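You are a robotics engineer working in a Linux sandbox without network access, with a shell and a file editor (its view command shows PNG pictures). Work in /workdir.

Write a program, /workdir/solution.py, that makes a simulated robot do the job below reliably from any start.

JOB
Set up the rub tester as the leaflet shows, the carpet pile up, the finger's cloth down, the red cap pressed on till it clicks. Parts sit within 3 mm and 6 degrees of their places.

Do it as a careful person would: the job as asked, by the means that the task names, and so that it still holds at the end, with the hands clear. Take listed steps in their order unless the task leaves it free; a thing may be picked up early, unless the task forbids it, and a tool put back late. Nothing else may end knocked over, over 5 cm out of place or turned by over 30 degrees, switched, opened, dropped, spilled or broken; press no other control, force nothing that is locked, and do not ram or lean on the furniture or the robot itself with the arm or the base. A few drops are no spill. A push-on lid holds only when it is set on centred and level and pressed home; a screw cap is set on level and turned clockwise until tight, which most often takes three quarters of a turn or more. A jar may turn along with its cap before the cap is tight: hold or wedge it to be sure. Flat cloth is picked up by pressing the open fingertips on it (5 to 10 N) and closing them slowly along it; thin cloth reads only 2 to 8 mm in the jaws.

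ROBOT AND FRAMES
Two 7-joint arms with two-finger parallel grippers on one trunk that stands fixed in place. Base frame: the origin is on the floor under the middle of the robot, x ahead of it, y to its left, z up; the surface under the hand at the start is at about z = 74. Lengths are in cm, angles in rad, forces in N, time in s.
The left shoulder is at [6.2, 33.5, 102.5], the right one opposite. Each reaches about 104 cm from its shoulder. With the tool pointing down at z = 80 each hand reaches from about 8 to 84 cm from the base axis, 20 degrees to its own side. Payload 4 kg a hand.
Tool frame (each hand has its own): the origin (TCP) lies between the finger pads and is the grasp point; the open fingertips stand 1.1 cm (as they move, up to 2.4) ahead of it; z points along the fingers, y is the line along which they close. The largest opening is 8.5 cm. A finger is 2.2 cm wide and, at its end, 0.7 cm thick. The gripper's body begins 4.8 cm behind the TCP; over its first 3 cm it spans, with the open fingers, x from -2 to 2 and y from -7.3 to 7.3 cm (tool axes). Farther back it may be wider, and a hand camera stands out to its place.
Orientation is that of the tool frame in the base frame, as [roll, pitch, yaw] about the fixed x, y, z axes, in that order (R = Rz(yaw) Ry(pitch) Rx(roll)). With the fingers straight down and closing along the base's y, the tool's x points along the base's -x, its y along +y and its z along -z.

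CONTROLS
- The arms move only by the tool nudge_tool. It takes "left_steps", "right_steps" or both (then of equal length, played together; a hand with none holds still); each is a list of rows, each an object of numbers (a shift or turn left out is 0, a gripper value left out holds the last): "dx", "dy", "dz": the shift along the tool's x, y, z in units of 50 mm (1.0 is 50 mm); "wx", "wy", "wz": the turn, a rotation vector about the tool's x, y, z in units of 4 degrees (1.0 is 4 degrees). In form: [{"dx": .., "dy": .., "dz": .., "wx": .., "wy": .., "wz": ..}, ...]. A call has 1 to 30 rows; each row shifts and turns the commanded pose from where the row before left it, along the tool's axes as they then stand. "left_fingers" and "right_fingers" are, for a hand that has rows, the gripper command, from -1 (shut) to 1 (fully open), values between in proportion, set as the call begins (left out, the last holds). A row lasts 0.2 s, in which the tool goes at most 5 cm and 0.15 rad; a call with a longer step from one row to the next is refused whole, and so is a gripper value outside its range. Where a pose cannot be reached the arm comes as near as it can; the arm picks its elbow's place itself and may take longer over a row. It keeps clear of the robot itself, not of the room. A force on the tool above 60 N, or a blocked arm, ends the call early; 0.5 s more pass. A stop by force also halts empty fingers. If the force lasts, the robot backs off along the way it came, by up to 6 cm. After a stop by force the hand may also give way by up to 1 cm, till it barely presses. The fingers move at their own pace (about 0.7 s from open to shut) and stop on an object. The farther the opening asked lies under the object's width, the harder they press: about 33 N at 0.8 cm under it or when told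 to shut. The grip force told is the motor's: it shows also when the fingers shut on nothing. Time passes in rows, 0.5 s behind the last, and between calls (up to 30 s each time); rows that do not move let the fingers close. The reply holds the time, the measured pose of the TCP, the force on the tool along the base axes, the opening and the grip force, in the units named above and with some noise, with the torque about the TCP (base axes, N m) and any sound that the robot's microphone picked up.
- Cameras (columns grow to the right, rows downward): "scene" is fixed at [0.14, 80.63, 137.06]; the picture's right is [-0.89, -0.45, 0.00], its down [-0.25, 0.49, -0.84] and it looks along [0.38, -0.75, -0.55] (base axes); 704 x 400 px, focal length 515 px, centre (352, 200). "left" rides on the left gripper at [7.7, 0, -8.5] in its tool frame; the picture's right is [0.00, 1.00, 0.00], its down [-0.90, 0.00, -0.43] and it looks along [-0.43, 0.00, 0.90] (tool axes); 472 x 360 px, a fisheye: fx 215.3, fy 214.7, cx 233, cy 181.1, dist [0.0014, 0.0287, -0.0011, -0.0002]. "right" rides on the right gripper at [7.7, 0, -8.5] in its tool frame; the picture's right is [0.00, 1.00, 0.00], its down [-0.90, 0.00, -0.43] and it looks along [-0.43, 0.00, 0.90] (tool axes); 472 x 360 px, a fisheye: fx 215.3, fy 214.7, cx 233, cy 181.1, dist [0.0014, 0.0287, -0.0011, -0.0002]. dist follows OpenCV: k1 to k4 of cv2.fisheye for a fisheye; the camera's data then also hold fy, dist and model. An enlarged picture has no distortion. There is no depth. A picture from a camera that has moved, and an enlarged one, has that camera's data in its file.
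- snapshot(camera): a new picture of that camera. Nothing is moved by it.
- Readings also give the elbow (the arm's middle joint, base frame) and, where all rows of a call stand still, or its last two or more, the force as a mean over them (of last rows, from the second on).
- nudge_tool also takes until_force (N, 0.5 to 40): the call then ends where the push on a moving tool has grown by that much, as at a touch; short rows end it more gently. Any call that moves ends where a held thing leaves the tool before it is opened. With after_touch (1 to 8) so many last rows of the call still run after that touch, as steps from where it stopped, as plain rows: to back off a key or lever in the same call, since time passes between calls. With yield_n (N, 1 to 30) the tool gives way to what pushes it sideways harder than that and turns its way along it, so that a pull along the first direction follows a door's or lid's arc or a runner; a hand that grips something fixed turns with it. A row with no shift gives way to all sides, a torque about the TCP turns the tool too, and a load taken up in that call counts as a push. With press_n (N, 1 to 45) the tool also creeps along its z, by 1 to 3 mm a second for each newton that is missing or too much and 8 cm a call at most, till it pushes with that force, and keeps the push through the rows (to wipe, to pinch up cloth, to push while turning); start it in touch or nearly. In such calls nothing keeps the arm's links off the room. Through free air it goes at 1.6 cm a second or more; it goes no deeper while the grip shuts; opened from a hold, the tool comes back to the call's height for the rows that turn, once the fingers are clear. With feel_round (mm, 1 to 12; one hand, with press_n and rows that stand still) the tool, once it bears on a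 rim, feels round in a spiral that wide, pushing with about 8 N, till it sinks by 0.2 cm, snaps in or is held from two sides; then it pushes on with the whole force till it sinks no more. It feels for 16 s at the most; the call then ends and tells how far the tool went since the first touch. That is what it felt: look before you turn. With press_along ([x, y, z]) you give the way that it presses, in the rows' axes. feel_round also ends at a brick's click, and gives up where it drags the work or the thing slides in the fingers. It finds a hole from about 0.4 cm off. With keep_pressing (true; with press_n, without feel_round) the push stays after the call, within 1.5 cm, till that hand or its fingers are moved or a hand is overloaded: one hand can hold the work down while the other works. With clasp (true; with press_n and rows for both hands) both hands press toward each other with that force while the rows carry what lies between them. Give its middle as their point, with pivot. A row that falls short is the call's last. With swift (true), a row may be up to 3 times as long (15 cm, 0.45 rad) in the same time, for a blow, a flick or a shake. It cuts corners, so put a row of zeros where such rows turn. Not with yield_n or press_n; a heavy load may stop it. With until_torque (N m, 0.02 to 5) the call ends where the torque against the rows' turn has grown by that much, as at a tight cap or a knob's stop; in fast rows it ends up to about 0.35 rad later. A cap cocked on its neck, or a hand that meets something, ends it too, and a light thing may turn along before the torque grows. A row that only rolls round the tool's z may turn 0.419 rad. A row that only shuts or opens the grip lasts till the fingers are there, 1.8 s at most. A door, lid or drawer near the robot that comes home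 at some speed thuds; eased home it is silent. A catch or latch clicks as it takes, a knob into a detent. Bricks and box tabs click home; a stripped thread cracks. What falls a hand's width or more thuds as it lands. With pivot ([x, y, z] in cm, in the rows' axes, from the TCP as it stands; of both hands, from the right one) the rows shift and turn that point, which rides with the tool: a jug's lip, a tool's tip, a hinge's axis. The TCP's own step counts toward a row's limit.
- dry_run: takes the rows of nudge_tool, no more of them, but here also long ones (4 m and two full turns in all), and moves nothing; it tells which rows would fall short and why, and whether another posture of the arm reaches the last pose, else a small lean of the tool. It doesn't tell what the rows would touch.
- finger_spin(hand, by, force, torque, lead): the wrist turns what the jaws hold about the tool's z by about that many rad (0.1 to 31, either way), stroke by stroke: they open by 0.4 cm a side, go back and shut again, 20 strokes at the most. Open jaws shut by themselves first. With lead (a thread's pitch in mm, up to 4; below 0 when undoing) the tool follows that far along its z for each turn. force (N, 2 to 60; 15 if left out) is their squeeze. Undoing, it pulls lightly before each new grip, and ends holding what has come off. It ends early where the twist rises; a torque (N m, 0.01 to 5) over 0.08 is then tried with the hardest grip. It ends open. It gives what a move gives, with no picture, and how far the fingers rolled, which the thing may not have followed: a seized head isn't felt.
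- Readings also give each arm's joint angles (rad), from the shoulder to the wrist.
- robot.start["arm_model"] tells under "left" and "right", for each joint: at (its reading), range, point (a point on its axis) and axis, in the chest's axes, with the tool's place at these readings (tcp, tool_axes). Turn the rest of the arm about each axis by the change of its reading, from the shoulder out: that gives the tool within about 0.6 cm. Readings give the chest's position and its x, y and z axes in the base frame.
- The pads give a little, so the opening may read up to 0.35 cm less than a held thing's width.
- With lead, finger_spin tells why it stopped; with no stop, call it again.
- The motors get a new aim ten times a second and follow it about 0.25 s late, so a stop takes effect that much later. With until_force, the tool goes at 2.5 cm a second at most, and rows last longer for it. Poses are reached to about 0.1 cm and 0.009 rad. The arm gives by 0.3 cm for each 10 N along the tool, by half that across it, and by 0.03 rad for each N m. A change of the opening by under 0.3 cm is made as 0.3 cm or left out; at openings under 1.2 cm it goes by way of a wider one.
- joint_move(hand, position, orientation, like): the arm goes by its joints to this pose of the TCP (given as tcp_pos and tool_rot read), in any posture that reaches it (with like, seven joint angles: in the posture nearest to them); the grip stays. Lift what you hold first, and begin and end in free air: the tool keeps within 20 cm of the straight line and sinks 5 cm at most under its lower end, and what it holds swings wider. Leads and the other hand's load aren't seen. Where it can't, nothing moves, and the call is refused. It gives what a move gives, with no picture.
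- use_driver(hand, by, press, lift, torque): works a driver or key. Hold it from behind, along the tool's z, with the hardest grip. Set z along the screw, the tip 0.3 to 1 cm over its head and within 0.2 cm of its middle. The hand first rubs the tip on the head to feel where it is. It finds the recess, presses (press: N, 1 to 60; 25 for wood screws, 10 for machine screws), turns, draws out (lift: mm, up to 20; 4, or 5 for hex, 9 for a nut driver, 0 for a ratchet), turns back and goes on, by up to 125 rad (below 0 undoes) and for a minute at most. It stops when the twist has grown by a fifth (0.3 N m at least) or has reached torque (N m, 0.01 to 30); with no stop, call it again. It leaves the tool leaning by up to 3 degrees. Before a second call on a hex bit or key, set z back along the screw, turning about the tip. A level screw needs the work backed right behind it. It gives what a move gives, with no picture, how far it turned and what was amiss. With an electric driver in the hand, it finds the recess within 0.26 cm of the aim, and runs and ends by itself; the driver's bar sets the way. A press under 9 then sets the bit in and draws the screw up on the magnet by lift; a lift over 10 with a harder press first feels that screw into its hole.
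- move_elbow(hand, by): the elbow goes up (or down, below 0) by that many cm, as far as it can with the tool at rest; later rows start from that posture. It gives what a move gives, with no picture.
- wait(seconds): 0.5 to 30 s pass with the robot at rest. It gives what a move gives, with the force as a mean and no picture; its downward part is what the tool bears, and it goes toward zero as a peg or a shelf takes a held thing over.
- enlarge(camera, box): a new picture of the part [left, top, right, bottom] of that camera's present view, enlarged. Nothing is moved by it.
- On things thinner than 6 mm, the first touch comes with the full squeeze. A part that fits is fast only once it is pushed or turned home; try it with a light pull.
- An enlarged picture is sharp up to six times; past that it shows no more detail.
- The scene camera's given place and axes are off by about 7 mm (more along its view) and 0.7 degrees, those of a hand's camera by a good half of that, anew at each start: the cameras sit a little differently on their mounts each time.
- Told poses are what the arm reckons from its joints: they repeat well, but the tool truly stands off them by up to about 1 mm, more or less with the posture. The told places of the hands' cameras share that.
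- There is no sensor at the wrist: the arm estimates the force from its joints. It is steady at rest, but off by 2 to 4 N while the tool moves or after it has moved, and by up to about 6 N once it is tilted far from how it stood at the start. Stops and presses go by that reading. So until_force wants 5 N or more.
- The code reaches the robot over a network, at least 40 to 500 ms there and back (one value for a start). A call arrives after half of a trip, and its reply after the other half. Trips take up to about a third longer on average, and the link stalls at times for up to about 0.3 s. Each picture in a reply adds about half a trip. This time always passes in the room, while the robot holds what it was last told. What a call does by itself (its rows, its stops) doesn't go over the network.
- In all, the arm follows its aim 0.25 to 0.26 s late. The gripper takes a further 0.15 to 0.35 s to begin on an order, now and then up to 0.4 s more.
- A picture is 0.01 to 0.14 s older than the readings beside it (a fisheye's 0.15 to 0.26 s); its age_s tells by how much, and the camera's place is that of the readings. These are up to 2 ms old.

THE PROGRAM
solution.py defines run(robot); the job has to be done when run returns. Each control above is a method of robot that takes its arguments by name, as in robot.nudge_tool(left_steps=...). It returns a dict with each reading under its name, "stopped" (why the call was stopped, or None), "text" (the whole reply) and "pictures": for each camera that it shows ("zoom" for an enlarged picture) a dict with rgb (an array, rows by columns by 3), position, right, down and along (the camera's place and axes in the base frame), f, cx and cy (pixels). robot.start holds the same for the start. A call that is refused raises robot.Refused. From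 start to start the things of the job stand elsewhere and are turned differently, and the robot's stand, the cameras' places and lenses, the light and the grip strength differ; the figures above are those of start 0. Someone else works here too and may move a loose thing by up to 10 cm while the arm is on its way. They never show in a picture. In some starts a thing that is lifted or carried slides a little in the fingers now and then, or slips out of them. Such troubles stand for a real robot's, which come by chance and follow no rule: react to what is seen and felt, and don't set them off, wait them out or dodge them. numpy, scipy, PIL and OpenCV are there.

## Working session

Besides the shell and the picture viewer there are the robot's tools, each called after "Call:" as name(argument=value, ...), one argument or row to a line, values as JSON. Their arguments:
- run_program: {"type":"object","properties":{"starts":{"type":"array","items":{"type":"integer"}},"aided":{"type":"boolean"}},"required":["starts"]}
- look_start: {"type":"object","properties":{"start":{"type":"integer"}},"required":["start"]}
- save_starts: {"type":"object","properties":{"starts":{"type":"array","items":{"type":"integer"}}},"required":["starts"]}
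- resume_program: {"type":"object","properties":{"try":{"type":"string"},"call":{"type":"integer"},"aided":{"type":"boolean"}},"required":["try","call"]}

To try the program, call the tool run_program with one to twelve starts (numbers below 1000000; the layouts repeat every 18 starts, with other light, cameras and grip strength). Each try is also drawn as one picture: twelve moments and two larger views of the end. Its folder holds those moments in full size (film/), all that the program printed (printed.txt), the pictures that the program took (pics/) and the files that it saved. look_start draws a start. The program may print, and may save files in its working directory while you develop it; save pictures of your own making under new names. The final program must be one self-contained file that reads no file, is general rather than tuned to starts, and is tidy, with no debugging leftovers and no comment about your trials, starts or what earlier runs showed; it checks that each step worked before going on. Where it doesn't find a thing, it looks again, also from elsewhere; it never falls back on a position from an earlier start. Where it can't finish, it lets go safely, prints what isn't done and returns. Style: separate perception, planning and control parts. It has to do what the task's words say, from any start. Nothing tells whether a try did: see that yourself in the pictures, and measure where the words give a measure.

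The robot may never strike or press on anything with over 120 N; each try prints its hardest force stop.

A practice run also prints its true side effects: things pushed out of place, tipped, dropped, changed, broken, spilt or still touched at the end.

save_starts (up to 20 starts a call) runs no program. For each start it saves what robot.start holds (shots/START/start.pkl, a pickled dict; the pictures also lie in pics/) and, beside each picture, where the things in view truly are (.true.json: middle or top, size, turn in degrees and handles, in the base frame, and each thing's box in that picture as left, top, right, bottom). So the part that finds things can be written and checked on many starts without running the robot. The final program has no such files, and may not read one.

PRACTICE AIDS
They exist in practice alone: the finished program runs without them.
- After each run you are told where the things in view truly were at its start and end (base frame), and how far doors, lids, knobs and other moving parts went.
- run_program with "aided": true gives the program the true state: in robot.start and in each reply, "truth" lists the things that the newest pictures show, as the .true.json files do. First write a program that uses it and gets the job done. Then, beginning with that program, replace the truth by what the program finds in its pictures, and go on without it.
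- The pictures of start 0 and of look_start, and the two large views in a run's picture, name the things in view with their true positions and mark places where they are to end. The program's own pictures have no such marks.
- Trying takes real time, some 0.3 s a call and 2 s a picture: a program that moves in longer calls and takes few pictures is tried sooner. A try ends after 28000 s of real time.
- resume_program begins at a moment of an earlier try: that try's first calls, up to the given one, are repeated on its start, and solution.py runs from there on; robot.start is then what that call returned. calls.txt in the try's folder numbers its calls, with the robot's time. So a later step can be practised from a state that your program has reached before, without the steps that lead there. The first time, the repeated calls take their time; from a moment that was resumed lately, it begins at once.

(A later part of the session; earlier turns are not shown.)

```bash
cd /workdir && for d in runs/017_*; do echo $d; grep -E "tester|calibrated|touch|SETBACK|CRASH|cpu" $d/notes.txt | cut -d' ' -f2- | tr '\n' '|'; echo; grep locate $d/notes.txt | cut -d' ' -f3- | cut -c1-60 | tr '\n' '|'; echo; done
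```

```text
runs/017_start3
tester 0.63 0.95 [58.53 36.98 73.91]|calibrated 0.00 0.96 [58.50 36.97 73.91] -90.03 [7.99 0.66 -8.90] [0.99, 0.95, 0.93, 0.98]|touch 0.06|cpu 32.26|
carpet 1.00 135/168|arm 1.00 257/312|cap 1.00 55/67|weight 0.98 42/51|frame 0.95 356/423|block 0.99 100/157|finger 0.95 52/115|
runs/017_start41
tester 0.55 0.92 [68.54 26.86 73.91]|calibrated 0.00 0.95 [68.53 26.96 73.91] -89.97 [7.15 -0.09 -7.31] [0.98, 0.96, 0.96, 0.98]|touch 0.08|cpu 48.21|
carpet 0.50 -71/198 0.80 -75/126 0.83 70/222|arm 0.99 233/376|cap 0.97 48/61|weight 0.99 65/93|frame 0.95 302/382|block 0.92 76/178|finger 0.94 31/97|carpet 0.07 -30/65 0.00 0/0 0.58 -4/110|
runs/017_start42
tester 0.77 0.93 [68.49 32.17 73.91]|calibrated 0.00 0.95 [68.53 32.16 73.91] -89.86 [7.76 -0.12 -8.55] [0.99, 0.97, 0.92, 0.99]|touch 0.08|cpu 50.69|
carpet 0.49 -70/189 0.86 -78/126 1.00 73/104|arm 1.00 405/400|cap 0.96 57/70|weight 1.00 96/120|frame 0.98 337/364|block 0.99 132/213|finger 0.88 22/94 0.19 -34/76 0.70 20/95|
runs/017_start43
tester 0.70 0.93 [63.54 26.98 73.91]|calibrated 0.00 0.94 [63.53 27.00 73.91] -89.98 [7.71 -0.45 -8.34] [0.98, 0.95, 0.94, 0.98]|touch 0.10|cpu 30.85|
carpet 1.00 82/124|arm 0.99 332/448|cap 0.98 50/61|weight 0.99 90/126|frame 0.97 277/344|block 0.94 97/201|finger 0.94 53/141|
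runs/017_start44
tester 0.72 0.93 [58.46 27.01 73.91]|calibrated 0.00 0.94 [58.47 27.00 73.91] -90.00 [7.96 -0.38 -8.01] [0.98, 0.96, 0.95, 0.98]|touch 0.06|cpu 32.98|
carpet 1.00 146/180|arm 1.00 304/345|cap 1.00 50/62|weight 0.93 92/125|frame 0.97 286/348|block 0.95 85/207|finger 0.93 46/126|
runs/017_start45
tester 0.77 0.94 [68.58 27.02 73.91]|calibrated 0.00 0.95 [68.52 27.05 73.91] -89.98 [7.66 0.17 -7.89] [0.99, 0.95, 0.95, 0.98]|touch 0.06|cpu 44.66|
carpet 1.00 153/167|arm 0.98 447/454|cap 1.00 54/65|weight 0.98 85/107|frame 0.96 266/268|block 0.97 81/167|finger 0.89 25/94 0.22 -40/92 0.63 28/83|
runs/017_start46
tester 0.63 0.90 [58.56 26.88 73.91]|calibrated 0.00 0.93 [58.52 26.93 73.91] -90.05 [8.01 -0.02 -9.25] [0.99, 0.96, 0.98, 0.97]|touch 0.07|cpu 31.82|
carpet 1.00 79/96|arm 0.99 271/342|cap 0.95 40/66|weight 0.95 100/128|frame 0.92 258/312|block 0.96 91/207|finger 0.95 52/115|
runs/017_start47
tester 0.85 0.94 [68.57 26.90 73.91]|calibrated 0.00 0.95 [68.54 26.96 73.91] -90.05 [7.29 -0.05 -8.75] [0.99, 0.96, 0.98, 0.97]|touch 0.03|cpu 28.62|
carpet 1.00 135/166|arm 1.00 341/336|cap 1.00 49/62|weight 1.00 89/124|frame 0.99 369/412|block 0.95 88/195|finger 0.94 64/121|
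```

```bash
cd /workdir && ls && wc -l src/*.py && ls dev runs | head -120 && cat dev/build.sh && cat dev/wrap.py
```

```text
dev
pics
runs
shots
solution.py
src
src_v1
start0
  312 src/a_geometry.py
  156 src/b_models.py
  670 src/c_perception.py
  288 src/d_planning.py
  502 src/e_control.py
 1928 total
dev:
base.py
build.sh
colours.py
crop.py
drops.py
h_calib.py
h_dropdata.py
h_flip.py
lib.py
listdrops.py
mont.py
shapefit.py
show.py
sum.py
t1.py
t10.py
t11.py
t12.py
t13.py
t14.py
t15.py
t16.py
t2.py
t3.py
t4.py
t5.py
t6.py
t7.py
t8.py
t9.py
tri.py
viz.py
wrap.py

runs:
002_start0
003_start0
004_start0
005_start0
006_start0
006_start1
006_start10
006_start11
006_start2
006_start3
006_start4
006_start5
006_start6
006_start7
006_start8
006_start9
007_start12
007_start13
007_start14
007_start15
007_start16
007_start17
008_start0
009_start0
010_start1
010_start2
010_start3
010_start4
011_start10
011_start11
011_start12
011_start13
011_start14
011_start7
011_start8
011_start9
012_start15
012_start17
012_start19
012_start20
012_start21
012_start22
013_start20
013_start29
013_start31
014_start1
015_start1
016_start2
016_start3
016_start4
017_start3
017_start41
017_start42
017_start43
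017_start44
017_start45
017_start46
017_start47
#!/bin/bash
cd /workdir && cat src/*.py dev/wrap.py "$@" > solution.py && python3 -c "import solution"

import pickle as _pickle, time as _time
_LOG = []; _GONE = []
def note(*things):
    def f(t):
        if isinstance(t, np.ndarray): return '[' + ' '.join(f'{v:.3f}' if abs(t).max() < 0.06 else f'{v:.2f}' for v in t.ravel()) + ']'
        if isinstance(t, (float, np.floating)): return f'{t:.2f}'
        return str(t)
    line = f'#{len(_LOG)-1} ' + ' '.join(map(f, things))
    if _GONE: line += ' {' + ', '.join(_GONE) + '}'; _GONE.clear()
    with open('notes.txt', 'a') as o: o.write(line + '\n')
class _Log:
    def __init__(s, robot):
        s.robot = robot; s.start = robot.start; s.Refused = robot.Refused; s.log = _LOG; s.log.append(('start', {}, s.slim(robot.start)))
    @staticmethod
    def slim(r):
        r = dict(r); r['pictures'] = {c: {k: v for k, v in p.items() if k != 'rgb'} for c, p in r['pictures'].items()}; return r
    def __getattr__(s, n):
        f = getattr(s.robot, n)
        def g(**k):
            try: r = f(**k)
            except s.Refused as e:
                s.log.append((n, k, {'refused': str(e), 'pictures': {}})); note('REFUSED', e); raise
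            s.log.append((n, k, s.slim(r)))
            odd = [l for l in r['text'].split('\n') if not l.startswith(('clock', 'left_', 'right_', 'chest', 'taken', 'left joints', 'right joints')) and 'times; it has' not in l and 'changed by as much' not in l and not l.startswith('stopped: the push')]
            if odd and (n != 'dry_run' or any('short' in q for q in r)): note('TEXT', ' | '.join(odd)[:200])
            return r
        return g
_run = run
def run(robot):
    robot = _Log(robot); t = _time.process_time()
    try: _run(robot)
    except Exception:
        import traceback; note('CRASH', traceback.format_exc()[-900:]); print('CRASH')
    finally:
        note('cpu', _time.process_time() - t); _pickle.dump(robot.log, open('log.pkl', 'wb'))

# record of the fits, for replay
_FITS = []
_Picture_init = Picture.__init__
_COUNT = [0]
def _init(s, data, camera, tool, opening):
    _Picture_init(s, data, camera, tool, opening); s.index = len(_LOG) - 1; s.opening = opening
Picture.__init__ = _init
def _name(shape):
    return 'tester' if shape is TESTER else next((p.name for p in PARTS if p.shape is shape), None)
_note = note
_PICS = []
_enlarge = Hand.enlarge
def _enl(s, boxes):
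    _PICS[:] = _enlarge(s, boxes); return list(_PICS)
Hand.enlarge = _enl
_JOB = []
_job_init = Job.__init__
def _ji(s, robot): _job_init(s, robot); _JOB.append(s)
Job.__init__ = _ji
def note(*things):
    _note(*things)
    if _JOB and _JOB[0].scene is not None and _PICS:
        _FITS.append(dict(call=len(_LOG) - 1, what=' '.join(str(t) for t in things[:2] if isinstance(t, str)), mount=_PICS[0].camera.mount.copy(), tint=_PICS[0].camera.bench_tint, pics=[(p.index, p.tool, p.opening) for p in _PICS],
                          bodies={n: b.frame.copy() for n, b in _JOB[0].scene.bodies.items()}))
        _pickle.dump(_FITS, open('fits.pkl', 'wb'))

def describe(m, scene):
    o = inverse(scene.origin)
    if isinstance(m, Drag): return f'DRAG at {np.round(apply(o, m.touch[:3,3]),1)} way {np.round(o[:3,:3] @ m.way,1)}'
    lean = [round(np.degrees(np.arccos(min(1, -(e @ m.grasp)[2,2])))) for e in (m.start, m.target)]
    return f"{'seat' if m.seats else 'REST'+str(np.round(apply(o @ m.target, m.part.shape.centre),0)) + ' tilt %d' % np.degrees(tilt_of(m.target))} grip {m.part.grips.index(m.grip)} at {np.round(m.grasp[:3,3],1)} lean {lean} open {m.opening:.1f}"

_search = Scene.search
def _srch(s, part, pictures, held=False):
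    _PICS[:] = pictures; return _search(s, part, pictures, held)
Scene.search = _srch
```

```bash
cd /workdir && cat src/a_geometry.py src/b_models.py
```

```text
"""Sets up the rub tester: carpet, frame, crank block, arm, cap, finger, weight.

Lengths are in cm, angles in rad, and poses are 4 x 4 matrices. The file has five
parts: geometry, models, perception, planning and control.
"""
import contextlib
import heapq
import itertools
from dataclasses import dataclass
from functools import cached_property, lru_cache

import cv2
import numpy as np
from scipy.spatial.transform import Rotation

# ======================================================================================
# Geometry
# ======================================================================================

X, Y, Z = np.eye(3)
OWN, STEEL, PLAIN = range(3)
RANDOM = np.random.default_rng(0)


def pose(place=(0, 0, 0), turn=(0, 0, 0)):
    """The pose at a place, turned by a rotation vector; or many of them."""
    place, turn = np.broadcast_arrays(np.asarray(place, float), turn)
    out = np.tile(np.eye(4), place.shape[:-1] + (1, 1))
    turns = Rotation.from_rotvec(np.array(turn, float).reshape(-1, 3)).as_matrix()
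    out[..., :3, :3] = turns.reshape(place.shape + (3,))
    out[..., :3, 3] = place
    return out


def inverse(frame):
    return np.linalg.inv(frame)


def apply(frame, points):
    """The points, as a frame carries them; or a row of points for each of many frames."""
    place = frame[:3, 3] if frame.ndim == 2 else frame[:, None, :3, 3]
    return np.asarray(points) @ frame[..., :3, :3].swapaxes(-1, -2) + place


def shifted(frame, by):
    out = frame.copy()
    out[:3, 3] += by
    return out


def at_height(frame, z):
    return shifted(frame, (z - frame[2, 3]) * Z)


def turn_of(frame):
    return Rotation.from_matrix(frame[:3, :3]).as_rotvec()


def yaw_of(frame):
    return np.arctan2(frame[1, 0], frame[0, 0])


def tilt_of(frame):
    """The angle between a frame's z and the vertical."""
    return np.arccos(np.clip(frame[2, 2], -1, 1))


def unit(vectors):
    return vectors / (np.linalg.norm(vectors, axis=-1, keepdims=True) + 1e-12)


def span(low, high, step):
    """The middles of equal pieces, each about a step long."""
    count = max(1, round((high - low) / step))
    return low + (np.arange(count) + 0.5) * (high - low) / count


def within(limit, step):
    count = int(limit / step + 1e-6)
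    return step * np.arange(-count, count + 1)


def around(count):
    angles = span(0, 2 * np.pi, 2 * np.pi / count)
    return np.stack([np.cos(angles), np.sin(angles), np.zeros(count)], axis=1)


def grid(*axes):
    return np.stack(np.meshgrid(*axes, indexing="ij"), axis=-1)


class Shape:
    """Convex solids, with samples of the edges that a camera can see on them.

    A solid is an array of planes (normal, offset). An edge sample is a point, a tangent,
    the normals of the two faces that meet there, and the radius by which they are
    rounded. A mark, such as a hole's rim, has only one face. A sample's paint tells
    which colour ends at it: the shape's own, that of steel, or none.
    """

    def __init__(self, colour=None, step=0.25, round=False):
        self.colour, self.step, self.round = colour, step, round
        self.solids = []
        self.edges = np.zeros((0, 4, 3))
        self.radii = np.zeros(0)
        self.paints = np.zeros(0, int)

    def _add(self, points, tangent, face, other, radius, paint):
        rows = np.stack(np.broadcast_arrays(points, tangent, face, other), axis=1)
        self.edges = np.concatenate([self.edges, rows])
        self.radii = np.r_[self.radii, np.full(len(rows), radius)]
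        self.paints = np.r_[self.paints, np.full(len(rows), paint)]
        return self

    def _ring(self, radius):
        return around(max(12, int(2 * np.pi * radius / self.step)))

    def solid(self, xs, ys, zs, frame=np.eye(4)):
        """A box without edges to see."""
        ends, normals = np.sort([xs, ys, zs], axis=1), np.r_[-frame[:3, :3].T, frame[:3, :3].T]
        self.solids.append(np.c_[normals, np.r_[-ends[:, 0], ends[:, 1]] + normals @ frame[:3, 3]])
        return self

    def wires(self, xs, ys, zs, rounding=0.0, frame=np.eye(4), rims=(0, 1), paint=OWN):
        """The edges of a box; rims chooses among those of its bottom and its top."""
        inner, axes = np.sort([xs, ys, zs], axis=1) + [rounding, -rounding], frame[:3, :3].T
        for along, a, b in ((0, 1, 2), (1, 0, 2), (2, 0, 1)):
            for i, j in itertools.product((0, 1), rims if b == 2 else (0, 1)):
                points = (span(*inner[along], self.step)[:, None] * axes[along]
                          + inner[a, i] * axes[a] + inner[b, j] * axes[b] + frame[:3, 3])
                self._add(points, axes[along], (2 * i - 1) * axes[a], (2 * j - 1) * axes[b],
                          rounding, paint)
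        return self

    def box(self, xs, ys, zs, frame=np.eye(4), **looks):
        return self.solid(xs, ys, zs, frame).wires(xs, ys, zs, frame=frame, **looks)

    def cylinder(self, x, radius, zs, roundings=(0, 0), rims=(0, 1), paint=OWN):
        normals = np.concatenate([around(16), [-Z, Z]])
        self.solids.append(np.c_[normals, np.r_[radius + normals[:16, 0] * x, -zs[0], zs[1]]])
        axis = x * X + span(zs[0] + roundings[0], zs[1] - roundings[1], self.step)[:, None] * Z
        for i, j in itertools.product((-1, 1), (-1, 1)):
            self._add(axis, Z, i * X, j * Y, radius, paint)
        out = self._ring(radius)
        for end in rims:
            face, rounding = (2 * end - 1) * Z, roundings[end]
            points = x * X + zs[end] * Z + (radius - rounding) * out - rounding * face
            self._add(points, np.cross(Z, out), face, out, rounding, paint)
        return self

    def pin(self, x, radius, zs, tip, taper):
        """An upright pin that narrows over its last stretch to a flat tip."""
        self.cylinder(x, radius, (zs[0], zs[1] - taper), rims=(), paint=STEEL)
        self.solids[-1][-1, 3] = zs[1]
        return self.lid(x, tip, zs[1])

    def lid(self, x, radius, z):
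        """The bright top of a round piece of steel."""
        out = self._ring(radius)
        return self._add(x * X + z * Z + radius * out, np.cross(Z, out), Z, out - Z, 0.0, STEEL)

    def circle(self, x, radius, z, face=Z):
        out = self._ring(radius)
        return self._add(x * X + z * Z + radius * out, np.cross(Z, out), face, 0 * Z, 0.0, PLAIN)

    def line(self, start, end, face=Z):
        start, way = np.array(start, float), np.subtract(end, start)
        points = start + span(0, np.linalg.norm(way), self.step)[:, None] * unit(way)
        return self._add(points, unit(way), face, 0 * Z, 0.0, PLAIN)

    def rectangle(self, xs, half, z, face=Z):
        corners = [(xs[0], -half, z), (xs[1], -half, z), (xs[1], half, z), (xs[0], half, z)]
        for start, end in zip(corners, corners[1:] + corners[:1]):
            self.line(start, end, face)
        return self

    def outline(self, eyes, every=1):
        """For each eye and edge sample: its place, the way outward, and how many faces show."""
        points, tangents, faces, others = self.edges[::every].astype(np.float32).transpose(1, 0, 2)
        sight = eyes[..., None, :].astype(np.float32) - points
        fronts = ((sight * faces).sum(-1) > 0).astype(int) + ((sight * others).sum(-1) > 0)
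        outward = unit(np.cross(tangents, sight))
        outward *= np.where((outward * (faces + others)).sum(-1, keepdims=True) < 0, -1, 1)
        return points + outward * self.radii[::every, None], outward, fronts

    @cached_property
    def skin(self):
        """Points on the surface, along all edges."""
        points, _, faces, others = self.edges.transpose(1, 0, 2)
        return points + unit(faces + others) * self.radii[:, None]

    @cached_property
    def corners(self):
        """The corners of the box around the shape."""
        return np.array(list(itertools.product(*zip(self.skin.min(0), self.skin.max(0)))))

    @cached_property
    def size(self):
        return np.ptp(self.skin, axis=0)

    @cached_property
    def centre(self):
        """The middle of the shape without its pins."""
        bulk = self.skin[self.paints == OWN]
        return (bulk.min(axis=0) + bulk.max(axis=0)) / 2

    @cached_property
    def landmarks(self):
        """Points by which two poses of the shape are compared."""
        return self.corners * ([0, 0, 1] if self.round else 1)


@dataclass(frozen=True, eq=False)
class Body:
    """A shape at a pose."""
    shape: Shape
    frame: np.ndarray

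    @cached_property
    def skin(self):
        return apply(self.frame, self.shape.skin)

    @cached_property
    def cover(self):
        """Points all over the side of it that faces up."""
        low, high = self.skin.min(axis=0), self.skin.max(axis=0)
        above = grid(span(low[0], high[0], 0.4), span(low[1], high[1], 0.4), [high[2] + 1])
        above, fall = above.reshape(-1, 3), (low[2] - high[2] - 1) * Z
        shares = self.meets(above, above + fall)
        return np.r_[self.skin, above[shares < 1] + shares[shares < 1, None] * fall]

    @property
    def middle(self):
        return apply(self.frame, self.shape.centre)

    @property
    def bottom(self):
        return self.skin[:, 2].min()

    @property
    def top(self):
        return self.skin[:, 2].max()

    def shifted(self, by):
        return Body(self.shape, shifted(self.frame, by))

    def on_level(self, z):
        """The body raised or lowered until its lowest point is at this height."""
        return self.shifted((z - self.bottom) * Z)

    def meets(self, starts, ends, margin=0.0):
        """After what share of each way it meets the body, grown by a margin; else infinity."""
        back = inverse(self.frame)
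        starts, ways = apply(back, starts), (ends - starts) @ self.frame[:3, :3]
        shares = np.full(len(ways), np.inf)
        for planes in self.shape.solids:
            rise = ways @ planes[:, :3].T + 1e-12
            crossing = (planes[:, 3] + margin - starts @ planes[:, :3].T) / rise
            enter = np.where(rise < 0, crossing, 0).max(axis=1, initial=0)
            leave = np.where(rise > 0, crossing, 1).min(axis=1, initial=1)
            shares = np.where(enter < leave, np.minimum(shares, enter), shares)
        return shares

    def distance(self, points):
        """A lower bound of each point's distance from the body; negative inside it."""
        points = apply(inverse(self.frame), points)
        return np.min([(points @ planes[:, :3].T - planes[:, 3]).max(axis=1)
                       for planes in self.shape.solids], axis=0)

    def offset(self, other):
        """How far any landmark lies from its like on the other body."""
        marks = self.shape.landmarks
        return np.linalg.norm(apply(self.frame, marks) - apply(other.frame, marks), axis=1).max()

    def gap(self, others, limit=2.0):
        """The least distance from other bodies, up to a limit."""
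        gaps = [limit]
        for other in others:
            for a, b in ((self, other), (other, self)):
                near = ((b.skin > a.skin.min(0) - limit) & (b.skin < a.skin.max(0) + limit)).all(1)
                if near.any():
                    gaps.append(a.distance(b.skin[near]).min())
        return min(gaps)


class Relief:
    """A map of how high some bodies stand over a floor, each widened by a margin."""

    CELL, CORNER, SIZE = 0.5, np.array([-20, -80]), np.array([280, 360])

    def __init__(self, bodies, floor, margin):
        self.floor = floor
        tops = np.full(self.SIZE, floor, np.float32)
        for body in bodies:
            np.maximum.at(tops, self.cells(body.cover), body.cover[:, 2])
        side = 2 * round(margin / self.CELL) + 1
        self.tops = cv2.dilate(tops, cv2.getStructuringElement(cv2.MORPH_ELLIPSE, (side, side)))

    def cells(self, points):
        cells = np.clip((points[..., :2] - self.CORNER) / self.CELL, 0, self.SIZE - 1).astype(int)
        return cells[..., 0], cells[..., 1]

    def height_of(self, points):
        """How far the nearest of these points is above what lies under it."""
        return (points[..., 2] - self.tops[self.cells(points)]).min(axis=-1)

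    @cached_property
    def room(self):
        """For each cell, how far the bare floor extends around it."""
        bare = (self.tops < self.floor + 0.1).astype(np.uint8)
        return self.CELL * cv2.distanceTransform(bare, cv2.DIST_L2, 3)


# ======================================================================================
# Models: the tester, its parts and the gripper
# ======================================================================================
# The tester's frame lies on the bench under the spindle, with x toward the carpet's bed
# and y toward the leaflet. A part's frame lies in the middle of its underside, with x
# along its length.

BED_X, BED_Z, POST_X, FRONT_Y = 20.5, 3.0, 9.0, -30.5
CRANK_PIN, SMALL_HOLE, BIG_HOLE = -2.0, -10.3, 9.9
BOTH = np.array([-1, 1])


def tester_shape():
    shape = Shape("teal", step=0.4)
    shape.box((-5, 30), 5.5 * BOTH, (0, BED_Z), rounding=0.3)
    shape.box(5 * BOTH, 5.5 * BOTH, (BED_Z - 0.6, 5), rounding=0.3)
    shape.step = 0.2
    shape.circle(0, 2.3, 5.02)
    shape.pin(0, 0.5, (5, 6.4), tip=0.35, taper=0.3)
    shape.pin(1.6, 0.3, (5, 6.2), tip=0.2, taper=0.3)
    shape.cylinder(POST_X, 0.9, (BED_Z, 6.6), (0, 0.05), rims=(1,), paint=PLAIN)
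    shape.pin(POST_X, 0.4, (6.6, 8.8), tip=0.25, taper=0.4)
    fence = dict(zs=(BED_Z, BED_Z + 0.5), rounding=0.13, paint=PLAIN)
    for end in BOTH:
        shape.pin(BED_X + end * 7.5, 0.3, (BED_Z, 5.8), tip=0.15, taper=0.4)
        shape.line((BED_X - 4.4, end * 2.5, BED_Z), (BED_X + 4.4, end * 2.5, BED_Z))
        shape.box(BED_X + end * np.array([6.6, 7.0]), 2.6 * BOTH, **fence)
        for side in BOTH:
            shape.box(BED_X + end * np.array([4.5, 7.0]), (side * 2.6, side * 3.0), **fence)
    return shape


def plate(colour, length, width, height, holes, slot=None):
    """A flat part as it shows, which is a little smaller for its bevelled edges."""
    xs, ys, zs = (length / 2 - 0.03) * BOTH, (width / 2 - 0.03) * BOTH, (0, height)
    shape = Shape(colour).wires(xs, ys, zs)
    for z, face in ((0, -Z), (height, Z)):
        for x, radius in holes:
            shape.circle(x, radius, z, face)
        if slot:
            shape.rectangle(*slot, z, face)
    if not slot:
        return shape.solid(xs, ys, zs)
    for end, slot_end, side in zip(xs, slot[0], BOTH):
        shape.solid((end, slot_end), ys, zs).solid(xs, (side * slot[1], side * ys[1]), zs)
    return shape


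def surroundings_shape():
    """The room that the leaning leaflets and the rig next to the tester take up."""
    slope = pose((0, 6.5, 0), -0.63 * X)
    shape = Shape(step=1.0).box((49, 90), (FRONT_Y, 6.5), (0, 3)).box((49, 90), (-17, 9), (0, 12))
    for z in range(0, 34, 2):
        shape.line(*apply(slope, [(-10, 0, z), (90, 0, z)]))
    return shape.solid((-10, 90), (0, 20), (0, 33), slope)


class Grip:
    """Two faces for the jaws: the part's axis across them, and points midway between them."""

    def __init__(self, axis, width, xs=(0,), ys=(0,), zs=(0,)):
        self.axis, self.width, self.points = axis, width, grid(xs, ys, zs).reshape(-1, 3)


@dataclass(frozen=True, eq=False)
class Part:
    name: str
    shape: Shape
    seat: tuple           # x and z of its underside on the tester
    entry: float          # how far over its seat it first meets a fence, pin or hole
    carrier: str          # the thing that decides where exactly it sits
    grips: list           # it is fitted with the first of them
    likes: int = 1        # how many turns about its upright axis look alike
    flips: bool = False   # whether it is the same upside down
    topples: tuple = ()   # turns from which it falls back upright
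    sides: tuple = ()     # turns in which it stays


TESTER, SURROUNDINGS = tester_shape(), surroundings_shape()
CARPET = Part(
    "carpet", Shape("purple").box(6.47 * BOTH, 2.47 * BOTH, (0, 0.3), rims=(0,))
    .box(6.45 * BOTH, 2.45 * BOTH, (0.3, 0.8), rims=(1,)),
    seat=(BED_X, BED_Z), entry=0.5, carrier="tester",
    grips=[Grip(Y, 5.0, within(5, 1.25), zs=[0.45]), Grip(Z, 0.8, within(5, 2.5), BOTH, [0.4])],
    likes=2, topples=(1.1 * Y, 0.9 * X), sides=(np.pi * Y,))
FRAME = Part(
    "frame", plate("grey", 16.8, 5.8, 0.9, [(-7.5, 0.38), (7.5, 0.38)], (5.6 * BOTH, 1.6)),
    seat=(BED_X, 4.0), entry=1.8, carrier="tester",
    grips=[Grip(Y, 5.8, within(7, 1.4), zs=[0.5]), Grip(Y, 1.3, within(4, 2), 2.25 * BOTH, [0.5]),
           Grip(Z, 0.9, within(6, 3), 2.25 * BOTH, [0.45])],
    likes=2, flips=True, topples=(0.9 * X,))
BLOCK = Part(
    "block", plate("black", 6.0, 2.8, 1.6, [(0.4, 0.58), (2.0, 0.38)])
    .pin(CRANK_PIN, 0.4, (1.6, 4.2), tip=0.25, taper=0.4),
    seat=(-0.4, 5.0), entry=1.4, carrier="tester",
    grips=[Grip(Y, 2.8, within(2, 1), zs=[0.7]), Grip(X, 6.0, zs=[0.7]),
           Grip(Z, 1.6, (0.5, 1.8), zs=[0.8])],
    sides=(np.pi / 2 * X, -np.pi / 2 * X, np.pi / 2 * Y))
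ARM = Part(
    "arm", plate("yellow", 23.4, 3.0, 1.0, [(SMALL_HOLE, 0.48), (BIG_HOLE, 0.88)],
                 ((0.3, 5.9), 0.48)),
    seat=(7.9, 6.6), entry=2.6, carrier="block",
    grips=[Grip(Y, 3.0, within(9, 1.5), zs=[0.5]), Grip(Z, 1.0, within(9, 3), zs=[0.5])],
    flips=True, topples=(0.9 * X,))
CAP = Part(
    "cap", Shape("red", 0.15, round=True).cylinder(0, 1.2, (0, 2.4), (0.04, 0.5)),
    seat=(-2.4, 7.6), entry=1.6, carrier="arm",
    grips=[Grip(Y, 2.4, zs=[1.1]), Grip(Z, 2.45, zs=[1.2])], likes=24, sides=(np.pi / 2 * Y,))
FINGER = Part(
    "finger", Shape("grey", 0.15, round=True).cylinder(0, 0.8, (0, 5.2), rims=(0,))
    .lid(0, 0.8, 5.2).pin(0, 0.4, (5.2, 7.6), tip=0.25, taper=0.4),
    seat=(17.8, 4.0), entry=3.6, carrier="arm",
    grips=[Grip(Y, 1.6, zs=(1.2, 3.0, 4.4)), Grip(Y, 0.8, zs=[6.8])],
    likes=24, sides=(np.pi / 2 * Y,))
WEIGHT = Part(
    "weight", Shape("blue", round=True).cylinder(0, 2.3, (0, 2.2), (0.05, 0.05))
    .circle(0, 0.58, 2.2).circle(0, 0.58, 0, -Z),
    seat=(17.8, 9.2), entry=2.4, carrier="finger",
    grips=[Grip(Y, 4.6, zs=[0.9]), Grip(Z, 2.2, (0, 1.3), zs=[1.1])],
    likes=24, flips=True, topples=(0.7 * X,))
PARTS = CARPET, FRAME, BLOCK, ARM, CAP, FINGER, WEIGHT


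def likenesses(part, frame):
    """The poses in which a part looks as it does in this one."""
    spins = pose(turn=np.arange(part.likes)[:, None] * 2 * np.pi / part.likes * Z)
    over = pose(2 * part.shape.centre[2] * Z, np.pi * X)
    return frame @ (np.r_[spins, spins @ over] if part.flips else spins)


def fingertip(opening):
    """How far the fingertips stand ahead of the TCP; they swing on links."""
    return np.sqrt(5.74 ** 2 - (opening / 2 - 0.544) ** 2) - 3.28


@lru_cache(maxsize=None)
def gripper_shape(opening):
    """The gripper in the tool frame."""
    shape, half, tip = Shape("black", step=0.4), opening / 2, fingertip(opening)
    for side in BOTH:
        shape.box(1.1 * BOTH, (side * half, side * (half + 0.8)), (tip - 3.8, tip))
        shape.box(1.1 * BOTH, (side * half, side * (half + 1.5)), (tip - 3.8, tip - 1.2))
        shape.box(1.4 * BOTH, (side * half, side * (half + 2.4)), (tip - 5.0, tip - 3.5))
        for start, end, wide in (((half + 2.55, tip - 5.1), (6.2, -7.5), 1.4),
                                 ((half + 0.8, tip - 4.2), (1.3, -7.7), 2.0)):
            way = np.subtract(end, start) * [side, 1]
            link = pose((0, side * start[0], start[1]), np.arctan2(way[1], way[0]) * X)
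            shape.box(wide * BOTH, (-0.6, np.hypot(*way) + 0.6), 0.65 * BOTH, link)
    return shape.box(3.8 * BOTH, 4.3 * BOTH, (-16, -6.3))


# The hand's camera and the arm's last link, in the tool frame.
WRIST = (Shape(step=1.0).box((3.8, 10.5), 2.4 * BOTH, (-14, -7.3))
         .box(5 * BOTH, 5 * BOTH, (-36, -16)))
```

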